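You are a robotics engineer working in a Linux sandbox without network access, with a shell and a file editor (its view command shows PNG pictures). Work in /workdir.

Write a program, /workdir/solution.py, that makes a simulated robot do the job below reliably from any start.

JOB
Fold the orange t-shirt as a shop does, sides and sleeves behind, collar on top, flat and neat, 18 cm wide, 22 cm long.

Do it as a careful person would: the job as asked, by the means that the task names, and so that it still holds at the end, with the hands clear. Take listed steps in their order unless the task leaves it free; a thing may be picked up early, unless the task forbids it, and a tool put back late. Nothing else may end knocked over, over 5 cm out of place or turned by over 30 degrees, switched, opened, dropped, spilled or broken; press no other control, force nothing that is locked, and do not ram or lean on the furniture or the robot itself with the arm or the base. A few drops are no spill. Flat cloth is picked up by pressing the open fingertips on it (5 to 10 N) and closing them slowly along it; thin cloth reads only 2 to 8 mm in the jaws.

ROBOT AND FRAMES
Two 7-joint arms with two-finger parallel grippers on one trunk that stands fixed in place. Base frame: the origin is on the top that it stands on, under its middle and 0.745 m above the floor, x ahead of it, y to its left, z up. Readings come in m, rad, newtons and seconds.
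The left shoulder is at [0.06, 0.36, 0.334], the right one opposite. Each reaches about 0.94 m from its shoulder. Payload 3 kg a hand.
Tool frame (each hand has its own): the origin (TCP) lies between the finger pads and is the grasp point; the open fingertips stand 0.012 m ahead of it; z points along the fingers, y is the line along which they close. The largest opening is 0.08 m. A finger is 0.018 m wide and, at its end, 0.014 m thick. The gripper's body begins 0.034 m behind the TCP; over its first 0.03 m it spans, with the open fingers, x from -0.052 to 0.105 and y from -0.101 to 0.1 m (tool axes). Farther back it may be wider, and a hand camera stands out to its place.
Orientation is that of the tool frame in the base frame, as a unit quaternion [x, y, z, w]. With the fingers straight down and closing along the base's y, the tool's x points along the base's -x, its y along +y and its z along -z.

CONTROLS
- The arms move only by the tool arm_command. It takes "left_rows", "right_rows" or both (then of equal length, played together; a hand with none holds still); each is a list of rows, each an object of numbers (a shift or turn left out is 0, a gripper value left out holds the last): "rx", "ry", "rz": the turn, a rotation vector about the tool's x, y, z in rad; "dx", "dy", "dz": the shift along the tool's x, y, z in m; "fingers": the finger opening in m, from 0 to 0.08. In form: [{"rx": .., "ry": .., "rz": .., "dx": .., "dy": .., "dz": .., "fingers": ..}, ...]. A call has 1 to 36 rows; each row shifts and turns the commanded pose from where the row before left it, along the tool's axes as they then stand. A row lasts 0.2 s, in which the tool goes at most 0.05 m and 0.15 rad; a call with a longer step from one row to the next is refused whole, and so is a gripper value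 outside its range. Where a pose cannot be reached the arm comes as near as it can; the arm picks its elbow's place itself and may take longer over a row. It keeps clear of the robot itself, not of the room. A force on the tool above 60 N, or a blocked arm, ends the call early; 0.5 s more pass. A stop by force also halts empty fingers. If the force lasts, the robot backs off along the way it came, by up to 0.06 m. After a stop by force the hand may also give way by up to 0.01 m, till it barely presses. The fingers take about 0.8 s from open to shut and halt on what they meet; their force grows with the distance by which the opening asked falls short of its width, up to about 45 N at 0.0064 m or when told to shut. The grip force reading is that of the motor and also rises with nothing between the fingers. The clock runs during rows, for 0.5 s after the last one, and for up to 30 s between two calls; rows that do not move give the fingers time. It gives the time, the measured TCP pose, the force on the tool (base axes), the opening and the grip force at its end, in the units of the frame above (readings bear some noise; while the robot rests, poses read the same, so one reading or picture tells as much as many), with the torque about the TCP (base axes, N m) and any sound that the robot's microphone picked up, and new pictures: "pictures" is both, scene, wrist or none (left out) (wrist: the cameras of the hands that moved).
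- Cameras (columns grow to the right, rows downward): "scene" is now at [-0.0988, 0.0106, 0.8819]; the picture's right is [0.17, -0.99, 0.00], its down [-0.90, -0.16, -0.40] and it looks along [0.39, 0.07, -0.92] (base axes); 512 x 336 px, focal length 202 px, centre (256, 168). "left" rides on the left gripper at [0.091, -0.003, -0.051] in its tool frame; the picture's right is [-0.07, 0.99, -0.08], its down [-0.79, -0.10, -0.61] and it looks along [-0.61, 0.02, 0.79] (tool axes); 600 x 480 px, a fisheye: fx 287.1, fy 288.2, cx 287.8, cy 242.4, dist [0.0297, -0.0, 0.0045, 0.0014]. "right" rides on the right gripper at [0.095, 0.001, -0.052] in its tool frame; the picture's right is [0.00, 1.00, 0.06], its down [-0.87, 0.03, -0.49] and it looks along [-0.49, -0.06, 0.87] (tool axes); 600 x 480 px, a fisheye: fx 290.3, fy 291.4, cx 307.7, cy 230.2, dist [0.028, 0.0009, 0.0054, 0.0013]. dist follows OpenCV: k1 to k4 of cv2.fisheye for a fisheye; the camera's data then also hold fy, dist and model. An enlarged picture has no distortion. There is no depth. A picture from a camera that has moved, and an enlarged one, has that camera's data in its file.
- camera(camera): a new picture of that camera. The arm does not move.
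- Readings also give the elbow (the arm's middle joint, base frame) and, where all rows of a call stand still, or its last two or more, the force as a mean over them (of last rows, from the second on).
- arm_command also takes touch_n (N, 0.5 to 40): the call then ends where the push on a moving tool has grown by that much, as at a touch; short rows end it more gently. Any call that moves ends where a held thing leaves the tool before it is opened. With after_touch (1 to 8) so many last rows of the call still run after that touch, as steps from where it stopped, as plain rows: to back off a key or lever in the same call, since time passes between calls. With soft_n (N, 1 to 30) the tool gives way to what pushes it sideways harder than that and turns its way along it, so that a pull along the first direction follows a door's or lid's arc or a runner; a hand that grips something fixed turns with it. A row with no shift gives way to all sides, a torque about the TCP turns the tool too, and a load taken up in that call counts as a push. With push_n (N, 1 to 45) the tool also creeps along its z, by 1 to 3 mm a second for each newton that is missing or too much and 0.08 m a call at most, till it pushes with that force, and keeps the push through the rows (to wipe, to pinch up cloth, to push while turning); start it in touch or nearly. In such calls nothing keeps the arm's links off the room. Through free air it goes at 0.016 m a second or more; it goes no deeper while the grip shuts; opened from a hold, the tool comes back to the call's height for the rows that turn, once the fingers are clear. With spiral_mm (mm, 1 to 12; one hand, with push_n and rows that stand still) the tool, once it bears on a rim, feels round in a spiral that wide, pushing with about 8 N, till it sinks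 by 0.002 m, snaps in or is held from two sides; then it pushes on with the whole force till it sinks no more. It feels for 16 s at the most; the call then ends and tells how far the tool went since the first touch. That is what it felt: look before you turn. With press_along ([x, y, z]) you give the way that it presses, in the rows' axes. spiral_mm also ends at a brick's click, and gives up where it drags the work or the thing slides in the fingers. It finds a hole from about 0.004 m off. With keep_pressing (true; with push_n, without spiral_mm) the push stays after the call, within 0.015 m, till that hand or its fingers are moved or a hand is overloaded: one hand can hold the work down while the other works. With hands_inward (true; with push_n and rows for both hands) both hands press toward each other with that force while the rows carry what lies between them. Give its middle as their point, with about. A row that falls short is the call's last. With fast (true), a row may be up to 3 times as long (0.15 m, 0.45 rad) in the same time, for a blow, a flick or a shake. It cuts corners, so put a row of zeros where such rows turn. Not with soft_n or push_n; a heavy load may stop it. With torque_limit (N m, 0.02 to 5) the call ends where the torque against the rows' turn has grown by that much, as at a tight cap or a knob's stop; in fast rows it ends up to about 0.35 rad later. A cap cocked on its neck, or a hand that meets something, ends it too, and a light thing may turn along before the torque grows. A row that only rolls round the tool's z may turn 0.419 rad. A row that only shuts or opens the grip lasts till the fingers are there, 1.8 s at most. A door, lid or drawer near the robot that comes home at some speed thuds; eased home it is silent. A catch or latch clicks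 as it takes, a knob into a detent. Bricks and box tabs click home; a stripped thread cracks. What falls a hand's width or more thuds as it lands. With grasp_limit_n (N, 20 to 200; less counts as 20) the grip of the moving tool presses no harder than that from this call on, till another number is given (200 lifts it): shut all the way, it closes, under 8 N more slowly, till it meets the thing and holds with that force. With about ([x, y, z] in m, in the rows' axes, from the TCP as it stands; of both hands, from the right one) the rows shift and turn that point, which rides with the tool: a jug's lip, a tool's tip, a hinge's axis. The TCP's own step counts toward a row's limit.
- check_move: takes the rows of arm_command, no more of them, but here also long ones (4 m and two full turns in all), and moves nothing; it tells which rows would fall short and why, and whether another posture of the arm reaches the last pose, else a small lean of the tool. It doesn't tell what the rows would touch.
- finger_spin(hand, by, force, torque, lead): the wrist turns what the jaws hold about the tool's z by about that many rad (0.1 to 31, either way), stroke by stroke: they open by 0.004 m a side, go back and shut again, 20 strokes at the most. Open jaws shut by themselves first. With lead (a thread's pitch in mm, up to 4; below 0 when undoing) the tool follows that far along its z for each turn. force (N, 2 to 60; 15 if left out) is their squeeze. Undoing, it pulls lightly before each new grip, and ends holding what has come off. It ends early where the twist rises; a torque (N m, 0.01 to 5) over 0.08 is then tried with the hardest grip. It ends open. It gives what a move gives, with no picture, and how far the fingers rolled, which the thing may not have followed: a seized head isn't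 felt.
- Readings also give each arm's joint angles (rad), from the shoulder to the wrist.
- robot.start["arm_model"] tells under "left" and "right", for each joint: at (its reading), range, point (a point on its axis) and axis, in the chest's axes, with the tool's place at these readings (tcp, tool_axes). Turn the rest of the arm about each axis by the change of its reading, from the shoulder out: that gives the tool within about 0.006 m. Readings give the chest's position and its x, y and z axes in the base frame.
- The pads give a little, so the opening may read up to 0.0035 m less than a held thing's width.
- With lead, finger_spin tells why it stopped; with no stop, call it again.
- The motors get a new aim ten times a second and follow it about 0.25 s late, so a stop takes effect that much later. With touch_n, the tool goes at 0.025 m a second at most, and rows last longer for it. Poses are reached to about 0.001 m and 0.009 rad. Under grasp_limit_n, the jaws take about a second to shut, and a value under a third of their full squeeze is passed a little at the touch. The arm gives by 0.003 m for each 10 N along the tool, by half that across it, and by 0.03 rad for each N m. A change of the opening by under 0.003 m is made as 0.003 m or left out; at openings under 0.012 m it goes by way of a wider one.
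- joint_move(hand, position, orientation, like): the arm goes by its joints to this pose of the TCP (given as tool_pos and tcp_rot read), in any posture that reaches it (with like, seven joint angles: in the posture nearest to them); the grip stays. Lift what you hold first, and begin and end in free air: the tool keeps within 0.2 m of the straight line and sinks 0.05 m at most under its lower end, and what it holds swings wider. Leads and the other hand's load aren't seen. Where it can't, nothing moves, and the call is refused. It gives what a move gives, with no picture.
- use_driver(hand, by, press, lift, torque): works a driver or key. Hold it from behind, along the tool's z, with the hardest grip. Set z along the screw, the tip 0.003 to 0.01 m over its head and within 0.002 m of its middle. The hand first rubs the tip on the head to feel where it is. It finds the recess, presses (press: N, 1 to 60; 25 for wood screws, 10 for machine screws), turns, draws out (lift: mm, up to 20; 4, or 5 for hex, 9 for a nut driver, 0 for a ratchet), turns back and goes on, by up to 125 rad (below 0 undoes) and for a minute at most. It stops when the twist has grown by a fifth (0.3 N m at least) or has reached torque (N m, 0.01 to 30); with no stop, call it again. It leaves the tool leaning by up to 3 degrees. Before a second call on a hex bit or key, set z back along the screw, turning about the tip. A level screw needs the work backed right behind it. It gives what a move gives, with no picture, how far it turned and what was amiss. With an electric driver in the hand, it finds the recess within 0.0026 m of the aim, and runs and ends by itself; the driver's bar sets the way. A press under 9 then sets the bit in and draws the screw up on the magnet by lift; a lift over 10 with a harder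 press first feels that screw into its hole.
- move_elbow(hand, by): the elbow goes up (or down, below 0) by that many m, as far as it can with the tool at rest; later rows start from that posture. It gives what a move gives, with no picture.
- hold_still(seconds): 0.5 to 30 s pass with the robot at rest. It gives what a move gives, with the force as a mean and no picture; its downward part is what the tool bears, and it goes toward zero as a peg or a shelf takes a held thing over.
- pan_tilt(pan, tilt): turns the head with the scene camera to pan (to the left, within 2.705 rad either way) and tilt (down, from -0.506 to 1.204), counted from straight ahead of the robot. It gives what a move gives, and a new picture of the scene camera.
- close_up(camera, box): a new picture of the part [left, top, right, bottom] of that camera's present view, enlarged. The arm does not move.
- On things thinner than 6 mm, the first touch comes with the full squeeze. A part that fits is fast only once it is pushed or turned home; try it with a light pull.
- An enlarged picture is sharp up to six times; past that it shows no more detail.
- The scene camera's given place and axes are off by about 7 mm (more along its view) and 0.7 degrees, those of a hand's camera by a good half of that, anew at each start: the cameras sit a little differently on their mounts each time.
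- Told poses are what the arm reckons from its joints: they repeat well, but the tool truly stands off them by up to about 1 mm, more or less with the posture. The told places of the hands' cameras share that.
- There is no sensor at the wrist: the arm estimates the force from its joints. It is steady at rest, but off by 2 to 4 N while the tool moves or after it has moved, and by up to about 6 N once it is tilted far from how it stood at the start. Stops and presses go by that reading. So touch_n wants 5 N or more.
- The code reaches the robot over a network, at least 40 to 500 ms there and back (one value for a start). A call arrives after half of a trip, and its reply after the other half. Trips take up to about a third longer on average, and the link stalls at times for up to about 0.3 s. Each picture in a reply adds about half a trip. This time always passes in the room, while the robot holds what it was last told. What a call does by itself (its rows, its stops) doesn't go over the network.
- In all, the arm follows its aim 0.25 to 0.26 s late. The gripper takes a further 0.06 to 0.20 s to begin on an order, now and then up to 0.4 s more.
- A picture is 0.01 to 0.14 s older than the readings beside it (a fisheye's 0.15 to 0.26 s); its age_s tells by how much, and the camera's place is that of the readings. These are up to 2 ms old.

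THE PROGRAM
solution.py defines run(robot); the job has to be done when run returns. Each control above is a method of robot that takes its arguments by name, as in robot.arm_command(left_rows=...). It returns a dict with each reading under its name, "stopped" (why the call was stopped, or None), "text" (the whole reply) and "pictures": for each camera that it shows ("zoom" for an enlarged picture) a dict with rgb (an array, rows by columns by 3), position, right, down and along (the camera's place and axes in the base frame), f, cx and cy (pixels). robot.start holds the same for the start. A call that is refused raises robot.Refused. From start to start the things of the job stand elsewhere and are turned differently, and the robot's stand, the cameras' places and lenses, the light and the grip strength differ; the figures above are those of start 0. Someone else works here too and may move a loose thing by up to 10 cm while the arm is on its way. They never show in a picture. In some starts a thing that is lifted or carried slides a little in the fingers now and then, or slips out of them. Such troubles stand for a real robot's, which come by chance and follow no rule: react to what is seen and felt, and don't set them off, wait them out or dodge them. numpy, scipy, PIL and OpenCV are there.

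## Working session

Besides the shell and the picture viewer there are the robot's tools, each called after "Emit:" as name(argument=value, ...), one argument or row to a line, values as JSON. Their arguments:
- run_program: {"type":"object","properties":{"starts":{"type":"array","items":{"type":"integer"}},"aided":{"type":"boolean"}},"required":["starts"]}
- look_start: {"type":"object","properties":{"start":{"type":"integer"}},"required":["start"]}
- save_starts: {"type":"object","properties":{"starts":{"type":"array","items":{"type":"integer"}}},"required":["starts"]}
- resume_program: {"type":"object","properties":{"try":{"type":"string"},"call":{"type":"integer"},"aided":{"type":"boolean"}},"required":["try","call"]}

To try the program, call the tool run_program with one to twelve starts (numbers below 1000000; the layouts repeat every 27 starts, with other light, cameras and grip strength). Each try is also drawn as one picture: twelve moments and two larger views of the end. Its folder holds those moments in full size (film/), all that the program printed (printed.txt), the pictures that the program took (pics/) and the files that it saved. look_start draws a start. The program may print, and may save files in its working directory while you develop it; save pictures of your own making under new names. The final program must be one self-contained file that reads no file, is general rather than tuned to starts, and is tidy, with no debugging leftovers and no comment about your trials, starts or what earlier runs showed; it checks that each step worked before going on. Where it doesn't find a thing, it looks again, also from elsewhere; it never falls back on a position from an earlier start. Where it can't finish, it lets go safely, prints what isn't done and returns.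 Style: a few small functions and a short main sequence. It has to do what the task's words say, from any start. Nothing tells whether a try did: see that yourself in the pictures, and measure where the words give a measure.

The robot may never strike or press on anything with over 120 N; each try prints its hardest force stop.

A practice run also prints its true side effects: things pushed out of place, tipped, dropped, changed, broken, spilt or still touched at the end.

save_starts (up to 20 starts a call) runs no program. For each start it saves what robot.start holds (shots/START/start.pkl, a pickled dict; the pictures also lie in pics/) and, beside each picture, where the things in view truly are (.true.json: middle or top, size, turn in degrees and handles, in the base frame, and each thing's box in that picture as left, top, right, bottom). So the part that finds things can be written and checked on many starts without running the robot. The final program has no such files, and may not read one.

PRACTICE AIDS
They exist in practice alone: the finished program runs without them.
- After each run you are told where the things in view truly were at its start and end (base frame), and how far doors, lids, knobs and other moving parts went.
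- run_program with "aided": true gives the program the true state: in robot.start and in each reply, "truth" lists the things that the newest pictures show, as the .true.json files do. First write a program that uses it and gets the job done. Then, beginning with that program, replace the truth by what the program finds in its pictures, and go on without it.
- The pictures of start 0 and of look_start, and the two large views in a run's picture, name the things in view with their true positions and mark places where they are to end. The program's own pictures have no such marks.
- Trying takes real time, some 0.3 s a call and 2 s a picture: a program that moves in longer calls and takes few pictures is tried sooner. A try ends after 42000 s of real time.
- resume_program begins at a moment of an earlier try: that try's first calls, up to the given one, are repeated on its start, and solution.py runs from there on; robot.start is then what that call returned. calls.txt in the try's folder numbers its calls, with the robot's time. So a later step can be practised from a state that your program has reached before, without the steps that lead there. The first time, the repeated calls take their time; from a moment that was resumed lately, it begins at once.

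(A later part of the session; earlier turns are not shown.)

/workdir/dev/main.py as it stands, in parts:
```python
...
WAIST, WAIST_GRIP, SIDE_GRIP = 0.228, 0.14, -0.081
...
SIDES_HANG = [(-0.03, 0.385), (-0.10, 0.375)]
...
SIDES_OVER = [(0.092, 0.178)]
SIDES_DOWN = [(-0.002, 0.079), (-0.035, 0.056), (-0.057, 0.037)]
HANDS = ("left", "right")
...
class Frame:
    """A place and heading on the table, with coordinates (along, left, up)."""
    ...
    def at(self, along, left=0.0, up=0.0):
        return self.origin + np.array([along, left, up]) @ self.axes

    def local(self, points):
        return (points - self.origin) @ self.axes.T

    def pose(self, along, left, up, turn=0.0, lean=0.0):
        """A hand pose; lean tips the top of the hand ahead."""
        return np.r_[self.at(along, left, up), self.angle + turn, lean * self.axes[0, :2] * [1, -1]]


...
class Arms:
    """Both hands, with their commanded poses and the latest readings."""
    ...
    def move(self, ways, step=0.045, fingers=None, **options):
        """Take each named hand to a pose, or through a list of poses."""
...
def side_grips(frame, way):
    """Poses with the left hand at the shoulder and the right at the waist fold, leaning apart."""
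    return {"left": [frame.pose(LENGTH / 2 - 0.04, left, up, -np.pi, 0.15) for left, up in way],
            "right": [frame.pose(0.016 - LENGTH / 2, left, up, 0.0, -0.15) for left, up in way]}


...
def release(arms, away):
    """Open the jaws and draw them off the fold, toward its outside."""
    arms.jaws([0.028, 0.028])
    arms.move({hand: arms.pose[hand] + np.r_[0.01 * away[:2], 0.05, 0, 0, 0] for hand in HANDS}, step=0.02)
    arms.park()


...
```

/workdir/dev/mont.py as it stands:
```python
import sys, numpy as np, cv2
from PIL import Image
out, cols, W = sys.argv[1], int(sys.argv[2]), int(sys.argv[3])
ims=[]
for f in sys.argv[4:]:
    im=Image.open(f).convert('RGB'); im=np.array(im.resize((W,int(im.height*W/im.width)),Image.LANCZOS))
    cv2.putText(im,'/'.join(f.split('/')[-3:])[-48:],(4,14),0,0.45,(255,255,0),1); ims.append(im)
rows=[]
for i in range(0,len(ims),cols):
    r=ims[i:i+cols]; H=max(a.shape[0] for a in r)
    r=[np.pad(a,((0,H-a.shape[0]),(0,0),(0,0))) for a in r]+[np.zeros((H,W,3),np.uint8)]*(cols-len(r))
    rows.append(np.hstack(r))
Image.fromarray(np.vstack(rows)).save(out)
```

Emit:
resume_program(
  try="025_start397473",
  call=49,
  aided=true,
)

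```text
start 397473: the program ran to its end; ended at 148 s after 8 calls; force stops 0; side effects: return tee is still touched; picture: runs/026_start397473/film.png
truly, at the start (base frame, m): orange t-shirt middle [0.463, 0.179, -0.002], its own corners (two of the hem, then the upper outer ends) [[0.21, 0.311, -0.003], [0.258, -0.019, -0.002], [0.613, -0.054, -0.002], [0.54, 0.446, -0.002]], the middle of its top edge [0.664, 0.209, -0.003], 100% lying open; waybill printer middle [0.462, -0.135, 0.051], turned -52.0 degrees
truly, at the end (base frame, m): orange t-shirt middle [0.436, 0.181, 0.016], its own corners (two of the hem, then the upper outer ends) [[0.528, 0.227, -0.003], [0.53, 0.244, 0.002], [0.428, 0.222, 0.014], [0.434, 0.156, -0.004]], the middle of its top edge [0.523, 0.241, 0.01], 20% lying open; waybill printer middle [0.462, -0.135, 0.051], turned -52.0 degrees; white plug middle [0.256, -0.128, 0.001], turned -40.0 degrees; orange plug middle [0.348, -0.169, 0.001], turned 35.0 degrees; desk scanner middle [0.497, -0.283, 0.079], turned -63.0 degrees
1 (-0.02, 0.3) [[84, -32, 61], [96, -32, 228], [-2, -47, 147], [-14, 33, 14], [91, -9, 238]] 0.308
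2 (-0.1, 0.375) [[81, -105, 135], [96, -110, 302], [-2, -123, 221], [-22, -49, 89], [90, -89, 312]] 0.384
3 (0.0, 0.243) [[85, -6, 7], [96, -9, 174], [1, -26, 91], [-39, -14, 0], [89, 14, 184]] 0.255
4 (0.135, 0.148) [[79, -3, 0], [95, 118, 81], [1, 67, 23], [-35, -7, 0], [89, 138, 89]] 0.16
5 (0.092, 0.178) [[81, -4, 0], [95, 79, 110], [1, 59, 29], [-35, -7, 0], [88, 103, 118]] 0.19
6 (0.045, 0.128) [[78, -7, 0], [95, 43, 58], [1, 63, 20], [-35, -7, 0], [89, 59, 70]] 0.139
7 (-0.002, 0.079) [[79, -9, 0], [93, 20, 15], [0, 62, 18], [-35, -7, 0], [88, 29, 30]] 0.09
8 (-0.057, 0.037) [[84, -27, 0], [95, -15, 5], [0, 27, 17], [-34, -30, -1], [87, -14, 13]] 0.048
```

```bash
cd /workdir && python dev/mont.py dev/m2.png 4 450 runs/026_start397473/s?.png
```

```text
(no output)
```

View /workdir/dev/m2.png

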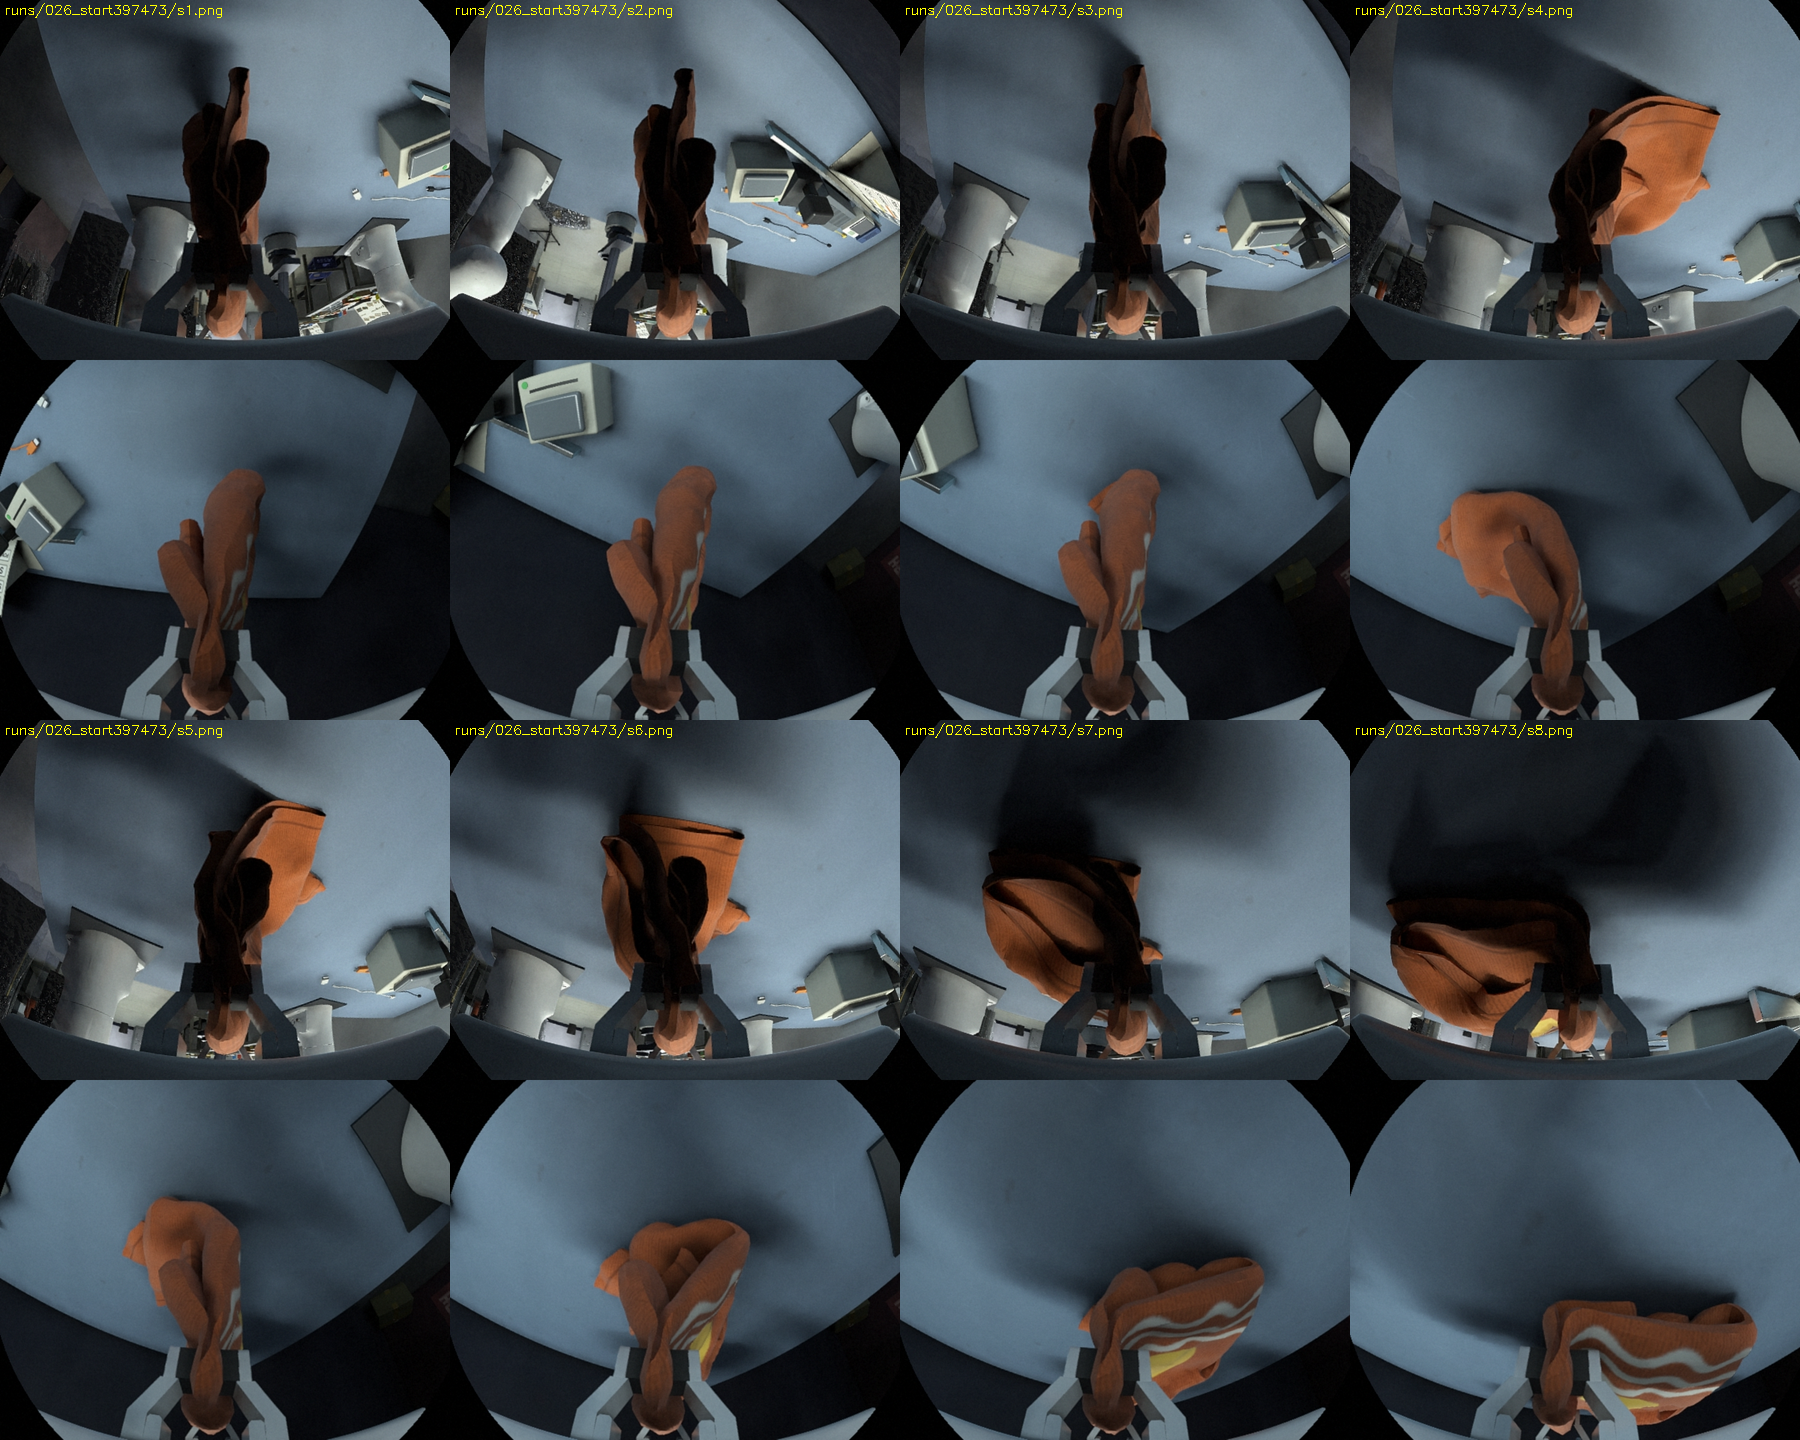

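```bash
cd /workdir && cat > dev/hang.py <<'EOF'
import sys,glob,re,json; sys.path.insert(0,'/workdir/dev')
from main import *
rows=[]
for R in [R for a in sys.argv[1:] for R in sorted(glob.glob(f'runs/{a}_start*'))]:
    T=[json.loads(l) for l in open(R+'/truth.jsonl')]; log=open(R+'/log.txt').read(); z0=T[0]['neck'][2]-0.001
    sp=re.findall(r'SPOT \[(.*?)\] ang (\S+)',log); S0,S=[Frame(np.array(s[0].split(),float),np.radians(float(s[1]))) for s in (sp[0],sp[-1])]
    C=[t for t in T if t['tag'].startswith('carry/fold_sides')]; H=[t for t in T if t['n']<C[0]['n'] and 'lies_still' in t['tag']][-1]
    f=lambda t,i,F=S: np.round(1000*F.local(np.array((t['own_corners']+[t['neck']])[i]))).astype(int)
    v=re.findall('VARIANT (.*)',log)
    rows.append((round(1000*(T[-1]['top_z']-z0)),R[5:8]+' '+R.split('start')[-1],'half',f(H,3,S0)+[255,0,0],'hang',f(C[-4],3)+[0,100,0],'neck',f(C[-4],4)[:2]+[0,100],'out',f(C[-3],3)[:2],'end',f(C[-1],3)[:2],'drag',f(C[-2],0)[1]-f(C[-1],0)[1],*v))
for r in sorted(rows,key=lambda r:r[0]): print(*[' '.join('%4d'%x for x in c) if isinstance(c,np.ndarray) else '%-10s'%c if i==1 else c for i,c in enumerate(r)])
EOF
python dev/hang.py 021 022 023 025
```

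```text
25 021 4233   half   99  190    3 hang    3   38   69 neck   96    6 out   -2  -47 end    4  -63 drag 14
26 021 2700   half   95  187    2 hang   22   30   69 neck  106   13 out   13  -48 end   15  -56 drag 14
26 021 3082   half  100  190    2 hang   10   38   64 neck   93   13 out   11  -51 end   12  -62 drag 10
26 021 3465   half  103  192    2 hang   12   26   64 neck   98    2 out    1  -56 end    2  -61 drag 14
26 021 4423   half  103  208    2 hang   11   34   70 neck   96    4 out    3  -48 end    4  -58 drag 12
26 023 12619  half  101  192    2 hang    0   23   62 neck   91    9 out  -12  -58 end  -10  -65 drag 7
26 025 11664  half   94  197    2 hang    1   33   60 neck   89   11 out   -9  -52 end   -6  -56 drag 1
26 025 261750 half   96  188    2 hang   -6   27   64 neck   95    4 out   -1  -56 end    2  -63 drag 9
27 021 2892   half  104  191    2 hang    6   31   65 neck   97   13 out    1  -52 end    4  -61 drag 8
27 023 10973  half  100  182    2 hang    3   35   63 neck   91   10 out  -10  -59 end   -8  -68 drag 12 pinch2
27 025 143482 half  102  208    2 hang   10   25   58 neck   89    8 out    9  -56 end   10  -59 drag 9
27 025 240394 half   99  190    3 hang    7   37   66 neck   97    5 out    1  -49 end    4  -52 drag 5
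28 021 3274   half   95  185    2 hang   -2   34   65 neck   96    5 out   -3  -51 end    0  -61 drag 11
28 021 4613   half   95  200    2 hang  -12   39   68 neck   94    2 out  -17  -46 end  -16  -52 drag 12
28 022 10195  half  133  228    5 hang   -1   34   63 neck   93    6 out   -8  -59 end   -8  -62 drag 1
28 022 9050   half   91  190    2 hang   -3   39   68 neck   90   12 out  -11  -50 end   -9  -56 drag 8 still
28 023 12810  half   96  194    2 hang    7   35   71 neck   90   13 out    3  -56 end    6  -61 drag 7
29 021 4043   half   96  181    3 hang   -3   41   69 neck   91   16 out   -9  -50 end  -10  -61 drag 14
29 023 10807  half  101  182    3 hang    4   31   70 neck   87    9 out  -11  -52 end   -9  -55 drag -1 pinch1
29 025 298603 half   99  188    2 hang    3   44   66 neck  105    7 out    8  -46 end   10  -57 drag 12
30 022 8107   half  102  179    2 hang    1   32   65 neck   88    9 out   -5  -57 end   -1  -75 drag 12 pinch1
30 022 8489   half   93  181    2 hang   14   34   76 neck   91   15 out   10  -48 end   13  -56 drag 4 pinch2
30 022 9827   half  100  191    2 hang   21   20   76 neck   91    9 out   10  -54 end   11  -63 drag 11
30 023 11854  half  121  184    2 hang   -3   35   70 neck   99    7 out   -3  -56 end   -2  -64 drag 6
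30 023 9429   half   96  179    3 hang  -15   26   66 neck   89    9 out   -9  -60 end   -8  -76 drag 15
30 023 9630   half  103  177    2 hang    9   28   69 neck   86   12 out    9  -55 end   10  -70 drag 9
30 025 386827 half   99  173    2 hang    0   33   65 neck   91    9 out   -3  -52 end   -1  -63 drag 13
31 022 8310   half  103  213    2 hang    7   31   69 neck   92   10 out    0  -54 end    5  -66 drag 6 pinch1
31 022 8690   half  100  181    2 hang    4   25   70 neck   88    4 out    6  -55 end    8  -61 drag 5 pinch2
31 023 11664  half   95  201    2 hang   -9   45   70 neck   88   11 out  -23  -41 end  -23  -54 drag 17
31 023 12429  half   98  176    3 hang   -9   30   69 neck   89    6 out  -20  -54 end  -18  -64 drag 8
31 025 12619  half   99  195    1 hang   -7   36   61 neck   93    7 out  -12  -48 end  -11  -53 drag 0
31 025 803313 half  106  176    3 hang   -2   30   70 neck   88   11 out  -11  -53 end  -12  -69 drag 13
31 025 9429   half   95  173    3 hang   -2   43   65 neck   94   11 out  -18  -49 end  -10  -73 drag 14
32 021 4803   half  101  188    2 hang    7   42   67 neck  100    3 out    4  -42 end    6  -48 drag 3
32 022 9236   half   95  198    2 hang    8   30   69 neck   93    8 out    1  -54 end    4  -71 drag 15
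32 023 8869   half   99  175    3 hang    5   31   69 neck   91    3 out   -7  -57 end   -5  -70 drag 10
33 022 9429   half   93  183    3 hang   -5   28   67 neck   83   10 out   -4  -60 end   -8  -80 drag 24
33 022 9998   half   97  192    1 hang    2   41   65 neck   89    9 out  -14  -50 end  -11  -52 drag 7
33 023 12235  half   97  177    2 hang   -6   32   67 neck   89    9 out  -14  -49 end  -12  -65 drag 14
34 021 3658   half   94  196    1 hang    9   39   67 neck   98    6 out   -3  -48 end   -3  -54 drag 8
34 021 3853   half  100  181    2 hang   -9   42   70 neck   98   10 out  -35  -32 end  -37  -44 drag 13
34 022 8869   half   99  186    3 hang   -9   37   67 neck   85   14 out  -25  -49 end  -25  -54 drag 4 pinch2
35 025 8107   half   94  178    2 hang   -1   34   68 neck   92   17 out   -4  -53 end   -4  -65 drag 18
37 023 12045  half  104  200    2 hang    2   54   85 neck   94   13 out   -2  -25 end    0  -48 drag 25
42 022 9630   half   94  172    1 hang    5   59   74 neck   82   14 out  -26  -13 end  -26  -19 drag 10
48 025 397473 half   95  182    3 hang  -20   51   88 neck   88   13 out  -39  -17 end  -34  -47 drag 24
52 025 12045  half  103  195    2 hang   -7   55   84 neck   93    6 out  -14  -24 end  -12  -47 drag 34
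```

```bash
cd /workdir && cat > dev/r1.py <<'EOF'

def run(robot):
    arms = Arms(robot)
    if arms.pose['left'][1] > 0.1: P, S = ([0.323, 0.232, -0.0059], 7.1), ([0.4439, 0.2003, -0.0028], 35.7)
    else: P, S = ([0.351, 0.099, -0.0078], -4.3), ([0.46, 0.07, -0.0046], 23.8)
    place = Frame(Frame(P[0], np.radians(P[1])).at(0.11), np.radians(P[1])); spot = Frame(S[0], np.radians(S[1]))
    if arms.pose['left'][3] > 0: arms.pose['left'][3] -= 2 * np.pi
    k = [0]
    def go(frame, way, **kw):
        arms.move(side_grips(frame, way), **{'step': 0.021, **kw}, pictures='wrist'); k[0] += 1; r = arms.reading
        cv2.imwrite('s%d.png' % k[0], np.vstack([r['pictures'][h]['rgb'][50:380, 60:560, ::-1] for h in HANDS]))
        t = next((t for t in r.get('truth') or [] if 'shirt' in t['name']), None)
        if t: print(k[0], way[-1], np.round(1000 * frame.local(np.array(t['own_corners'] + [t['neck']]))).astype(int).tolist(), t['top_z'])
    steps(go, place, spot)
    release(arms, -spot.axes[1])
    arms.move({"left": spot.pose(0.03, 0.0, 0.25, lean=0.2)}, pictures='wrist'); r = arms.reading
    t = next(t for t in r['truth'] if 'shirt' in t['name']); print('end', np.round(1000 * spot.local(np.array(t['own_corners'] + [t['neck']]))).astype(int).tolist(), 'top', t['top_z'] - S[0][2])
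    im = r['pictures']['left']['rgb'][:330, 60:560, ::-1]; cv2.imwrite('s9.png', np.vstack([im, 0 * im]))
EOF
cat > dev/r2.py <<'EOF'
def steps(go, place, spot):
    go(place, [(SIDE_GRIP, 0.08), (-0.02, 0.3)]); go(spot, SIDES_HANG)
    go(spot, [(-0.10, 0.285)]); go(spot, [(-0.02, 0.275)]); go(spot, [(0.01, 0.235), (0.115, 0.155), (0.135, 0.148)]); go(spot, SIDES_OVER)
    go(spot, SIDES_DOWN)
EOF
cat dev/main.py dev/r1.py dev/r2.py > solution.py
```

```text
(no output)
```

Emit:
resume_program(
  try="025_start397473",
  call=49,
  aided=true,
)

```text
start 397473: the program ran to its end; ended at 162 s after 13 calls; force stops 0; side effects: none; picture: runs/027_start397473/film.png
truly, at the start (base frame, m): orange t-shirt middle [0.463, 0.179, -0.002], its own corners (two of the hem, then the upper outer ends) [[0.21, 0.311, -0.003], [0.258, -0.019, -0.002], [0.613, -0.054, -0.002], [0.54, 0.446, -0.002]], the middle of its top edge [0.664, 0.209, -0.003], 100% lying open; waybill printer middle [0.462, -0.135, 0.051], turned -52.0 degrees
truly, at the end (base frame, m): orange t-shirt middle [0.436, 0.181, 0.012], its own corners (two of the hem, then the upper outer ends) [[0.522, 0.227, -0.003], [0.529, 0.244, 0.0], [0.423, 0.224, 0.01], [0.426, 0.155, -0.004]], the middle of its top edge [0.522, 0.241, 0.008], 24% lying open; desk scanner middle [0.497, -0.283, 0.079], turned -63.0 degrees; waybill printer middle [0.462, -0.135, 0.051], turned -52.0 degrees; orange plug middle [0.348, -0.169, 0.001], turned 35.0 degrees; black plug middle [0.317, -0.392, 0.002], turned 6.0 degrees; white plug middle [0.256, -0.128, 0.001], turned -40.0 degrees; booking computer middle [0.51, -0.492, 0.028], turned -84.0 degrees
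1 (-0.02, 0.3) [[85, -29, 62], [96, -33, 229], [-1, -46, 147], [-13, 32, 14], [91, -9, 239]] 0.307
2 (-0.1, 0.375) [[81, -105, 135], [95, -111, 302], [-2, -123, 221], [-20, -49, 88], [90, -91, 312]] 0.384
3 (-0.1, 0.285) [[85, -107, 48], [95, -110, 216], [1, -123, 132], [-14, -46, 5], [89, -88, 226]] 0.296
4 (-0.02, 0.275) [[84, -25, 38], [95, -28, 206], [0, -46, 123], [-41, 3, 1], [89, -5, 216]] 0.286
5 (0.135, 0.148) [[78, -1, 0], [95, 120, 81], [0, 69, 18], [-45, 2, -1], [89, 140, 90]] 0.16
6 (0.092, 0.178) [[79, -2, 0], [94, 80, 109], [0, 62, 27], [-45, 2, -1], [88, 102, 119]] 0.19
7 (-0.057, 0.037) [[79, -25, 0], [95, -16, 3], [-4, 31, 14], [-41, -26, -1], [87, -14, 11]] 0.048
end [[79, -24, 0], [95, -14, 3], [-3, 31, 13], [-41, -26, -1], [87, -13, 11]] top 0.047799999999999995
```

Emit:
resume_program(
  try="025_start12045",
  call=49,
  aided=true,
)

```text
start 12045: the program ran to its end; ended at 172 s after 13 calls; force stops 0; side effects: none; picture: runs/028_start12045/film.png
truly, at the start (base frame, m): orange t-shirt middle [0.368, 0.086, -0.004], its own corners (two of the hem, then the upper outer ends) [[0.129, 0.242, -0.005], [0.144, -0.09, -0.004], [0.493, -0.161, -0.004], [0.471, 0.343, -0.004]], the middle of its top edge [0.571, 0.095, -0.005], 100% lying open; waybill printer middle [0.406, -0.273, 0.049], turned -125.0 degrees
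truly, at the end (base frame, m): orange t-shirt middle [0.455, 0.053, 0.014], its own corners (two of the hem, then the upper outer ends) [[0.561, 0.073, -0.005], [0.564, 0.1, 0.0], [0.458, 0.073, 0.02], [0.412, 0.056, -0.006]], the middle of its top edge [0.548, 0.096, 0.01], 22% lying open; waybill printer middle [0.406, -0.273, 0.049], turned -125.0 degrees; desk scanner middle [0.433, -0.433, 0.076], turned -95.0 degrees; orange plug middle [0.244, -0.242, -0.001], turned 3.0 degrees; white plug middle [0.136, -0.271, -0.001], turned -53.0 degrees; black plug middle [0.225, -0.482, 0.0], turned -5.0 degrees
1 (-0.02, 0.3) [[90, -54, 57], [106, -29, 229], [-8, -52, 144], [-8, 41, 10], [92, -13, 238]] 0.302
2 (-0.1, 0.375) [[91, -133, 135], [107, -109, 308], [-7, -130, 221], [-9, -44, 86], [92, -92, 317]] 0.384
3 (-0.1, 0.285) [[91, -136, 47], [106, -111, 219], [-7, -132, 132], [-8, -40, 5], [92, -94, 227]] 0.294
4 (-0.02, 0.275) [[91, -60, 37], [106, -30, 208], [-8, -52, 122], [-39, 20, 3], [91, -11, 217]] 0.284
5 (0.135, 0.148) [[90, -14, 6], [106, 118, 83], [-7, 54, 39], [-50, 22, -1], [90, 134, 89]] 0.158
6 (0.092, 0.178) [[91, -20, 0], [105, 79, 111], [-7, 41, 42], [-50, 22, -1], [90, 98, 119]] 0.187
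7 (-0.057, 0.037) [[94, -42, 0], [106, -20, 4], [-3, -2, 24], [-50, 7, -1], [90, -19, 15]] 0.052
end [[94, -38, 0], [107, -15, 5], [-1, 4, 25], [-50, 7, -1], [91, -12, 15]] top 0.0516
```

```bash
cd /workdir && python - <<'EOF'
import cv2,numpy as np
ims=[cv2.imread(f'runs/028_start12045/s{k}.png') for k in (2,4,5)]+[cv2.imread('runs/028_start12045/s7.png')]
im=np.hstack([i[:,80:440] for i in ims]); im=(255*(im/255.)**0.55).astype(np.uint8)
cv2.imwrite('dev/m2.png',cv2.resize(im,None,fx=1.25,fy=1.25,interpolation=cv2.INTER_CUBIC))
EOF
```

```text
(no output)
```

View /workdir/dev/m2.png

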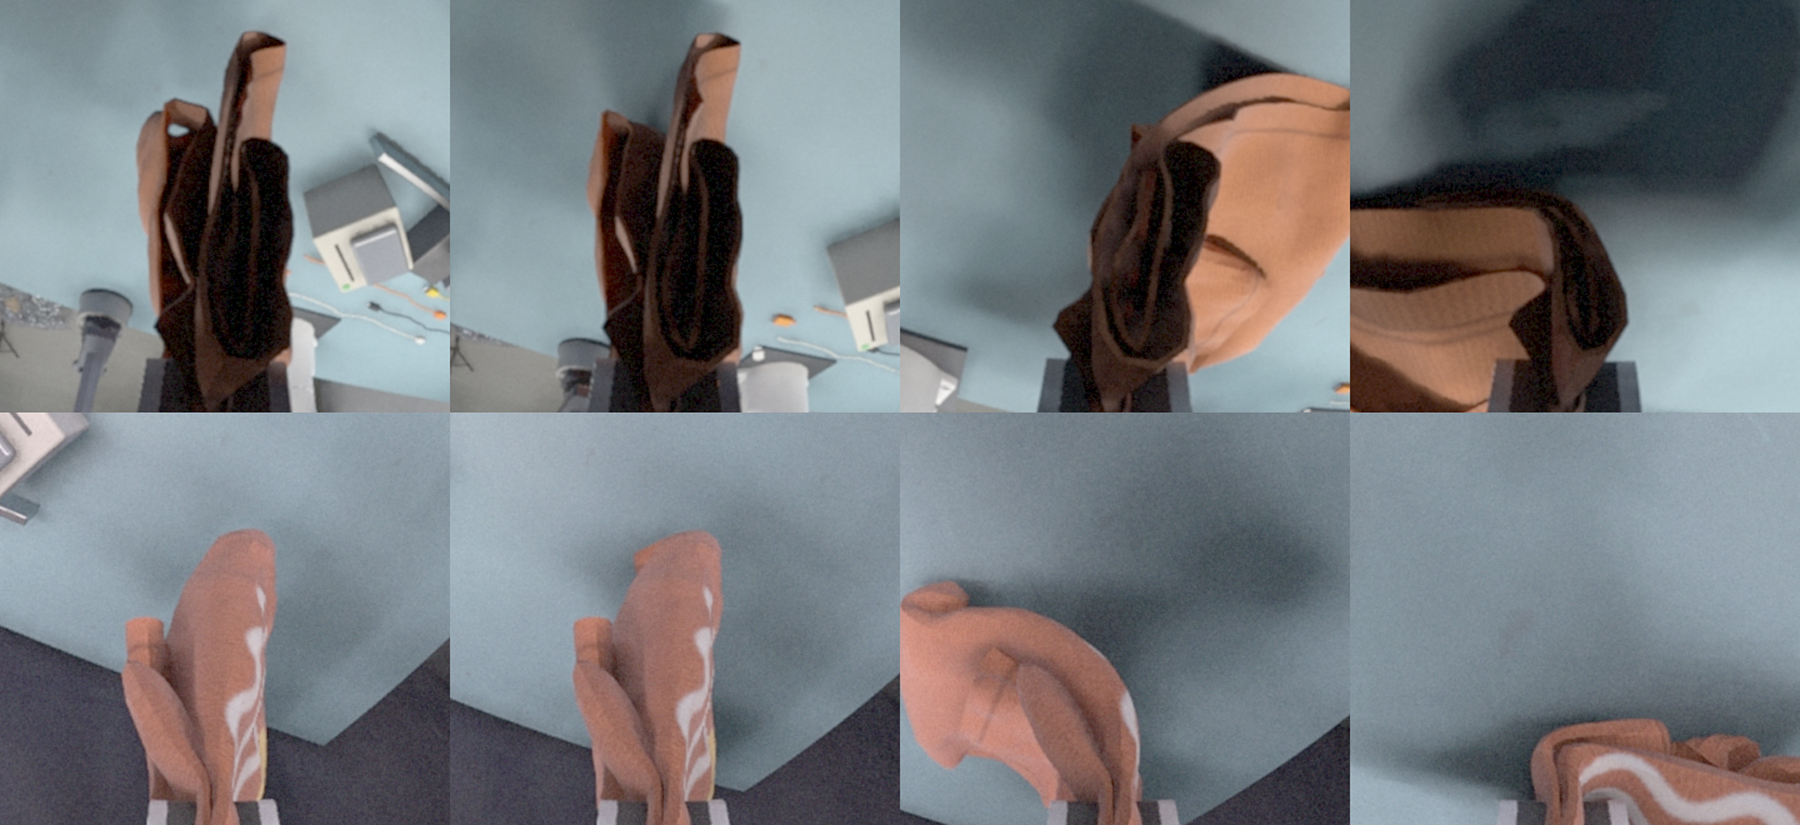

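```bash
cd /workdir && sed "s/'half',.*,\*v))/'slv',f(C[-4],3)+[0,100,0],'neck',f(C[-4],4)+[0,100,0],'hemL',f(C[-4],0)+[0,100,0],'hemR',f(C[-4],1)[2],'slvR',f(C[-4],2)[2],'pinch',f([t for t in T if t['n']<C[0]['n']][-1],3,S0)-f(H,3,S0)))/" dev/hang.py > dev/hang2.py; python dev/hang2.py 021 022 023 025 | awk 'NR%3==1 || NR>40'; python - <<'EOF'
import cv2,numpy as np,glob
rs=['025_start12045','023_start12045','025_start397473','022_start9630','021_start3853','025_start143482','025_start261750','021_start4233','025_start11664','023_start12619']
ims=[]
for r in rs:
    im=cv2.imread(f'runs/{r}/mid.png'); h,w=im.shape[:2]; im=im[int(h*.2):int(h*.75),int(w*.15):int(w*.52)]; im=cv2.resize(im,(340,330),interpolation=cv2.INTER_CUBIC); cv2.putText(im,r,(3,14),0,0.5,(0,255,255),1); ims.append(im)
cv2.imwrite('dev/m2.png',np.vstack([np.hstack(ims[:5]),np.hstack(ims[5:])]))
EOF
```

```text
25 021 4233   slv    3   38   69 neck   96    6  310 hemL   83  -23  144 hemR 305 slvR 227 pinch    0  -13    0
26 021 3465   slv   12   26   64 neck   98    2  313 hemL   91  -32  145 hemR 303 slvR 222 pinch    2    0    0
26 025 11664  slv    1   33   60 neck   89   11  308 hemL   83  -19  126 hemR 316 slvR 226 pinch    3   -5    0
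27 023 10973  slv    3   35   63 neck   91   10  309 hemL   93  -11  131 hemR 305 slvR 223 pinch   -3  -12    0
28 021 3274   slv   -2   34   65 neck   96    5  307 hemL   79  -23  138 hemR 302 slvR 224 pinch   -4   -8    0
28 022 9050   slv   -3   39   68 neck   90   12  313 hemL   83   -8  135 hemR 314 slvR 225 pinch   -2   -1    0
29 023 10807  slv    4   31   70 neck   87    9  319 hemL   77   -7  134 hemR 302 slvR 220 pinch   -1   -6    0
30 022 8489   slv   14   34   76 neck   91   15  326 hemL   89  -17  138 hemR 308 slvR 223 pinch    3   -7    0
30 023 9429   slv  -15   26   66 neck   89    9  308 hemL   70   -7  136 hemR 289 slvR 217 pinch    1   -6    0
31 022 8310   slv    7   31   69 neck   92   10  319 hemL   81  -17  134 hemR 301 slvR 218 pinch   25    4    2
31 023 12429  slv   -9   30   69 neck   89    6  309 hemL   74  -17  135 hemR 302 slvR 223 pinch   -2  -11    0
31 025 9429   slv   -2   43   65 neck   94   11  304 hemL   87  -11  134 hemR 305 slvR 226 pinch   -1   -8    0
32 023 8869   slv    5   31   69 neck   91    3  318 hemL   89  -17  144 hemR 287 slvR 218 pinch   -2  -13    0
33 023 12235  slv   -6   32   67 neck   89    9  313 hemL   79  -23  135 hemR 305 slvR 221 pinch    0   -3    0
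34 021 3658   slv    9   39   67 neck   98    6  310 hemL   87  -26  142 hemR 305 slvR 224 pinch    2   -1    1
34 021 3853   slv   -9   42   70 neck   98   10  300 hemL   76  -14  131 hemR 291 slvR 220 pinch   -6   -5    0
34 022 8869   slv   -9   37   67 neck   85   14  307 hemL   80    3  125 hemR 317 slvR 233 pinch    3   -1    0
35 025 8107   slv   -1   34   68 neck   92   17  311 hemL   82  -15  134 hemR 319 slvR 228 pinch   -3   -7    0
37 023 12045  slv    2   54   85 neck   94   13  321 hemL   85  -24  140 hemR 305 slvR 219 pinch   25   13    2
42 022 9630   slv    5   59   74 neck   82   14  307 hemL   93  -14  127 hemR 319 slvR 238 pinch    4  -11    0
48 025 397473 slv  -20   51   88 neck   88   13  314 hemL   84   -4  136 hemR 303 slvR 221 pinch    0  -11    0
52 025 12045  slv   -7   55   84 neck   93    6  316 hemL   93  -36  135 hemR 307 slvR 220 pinch    2   -2    0
```

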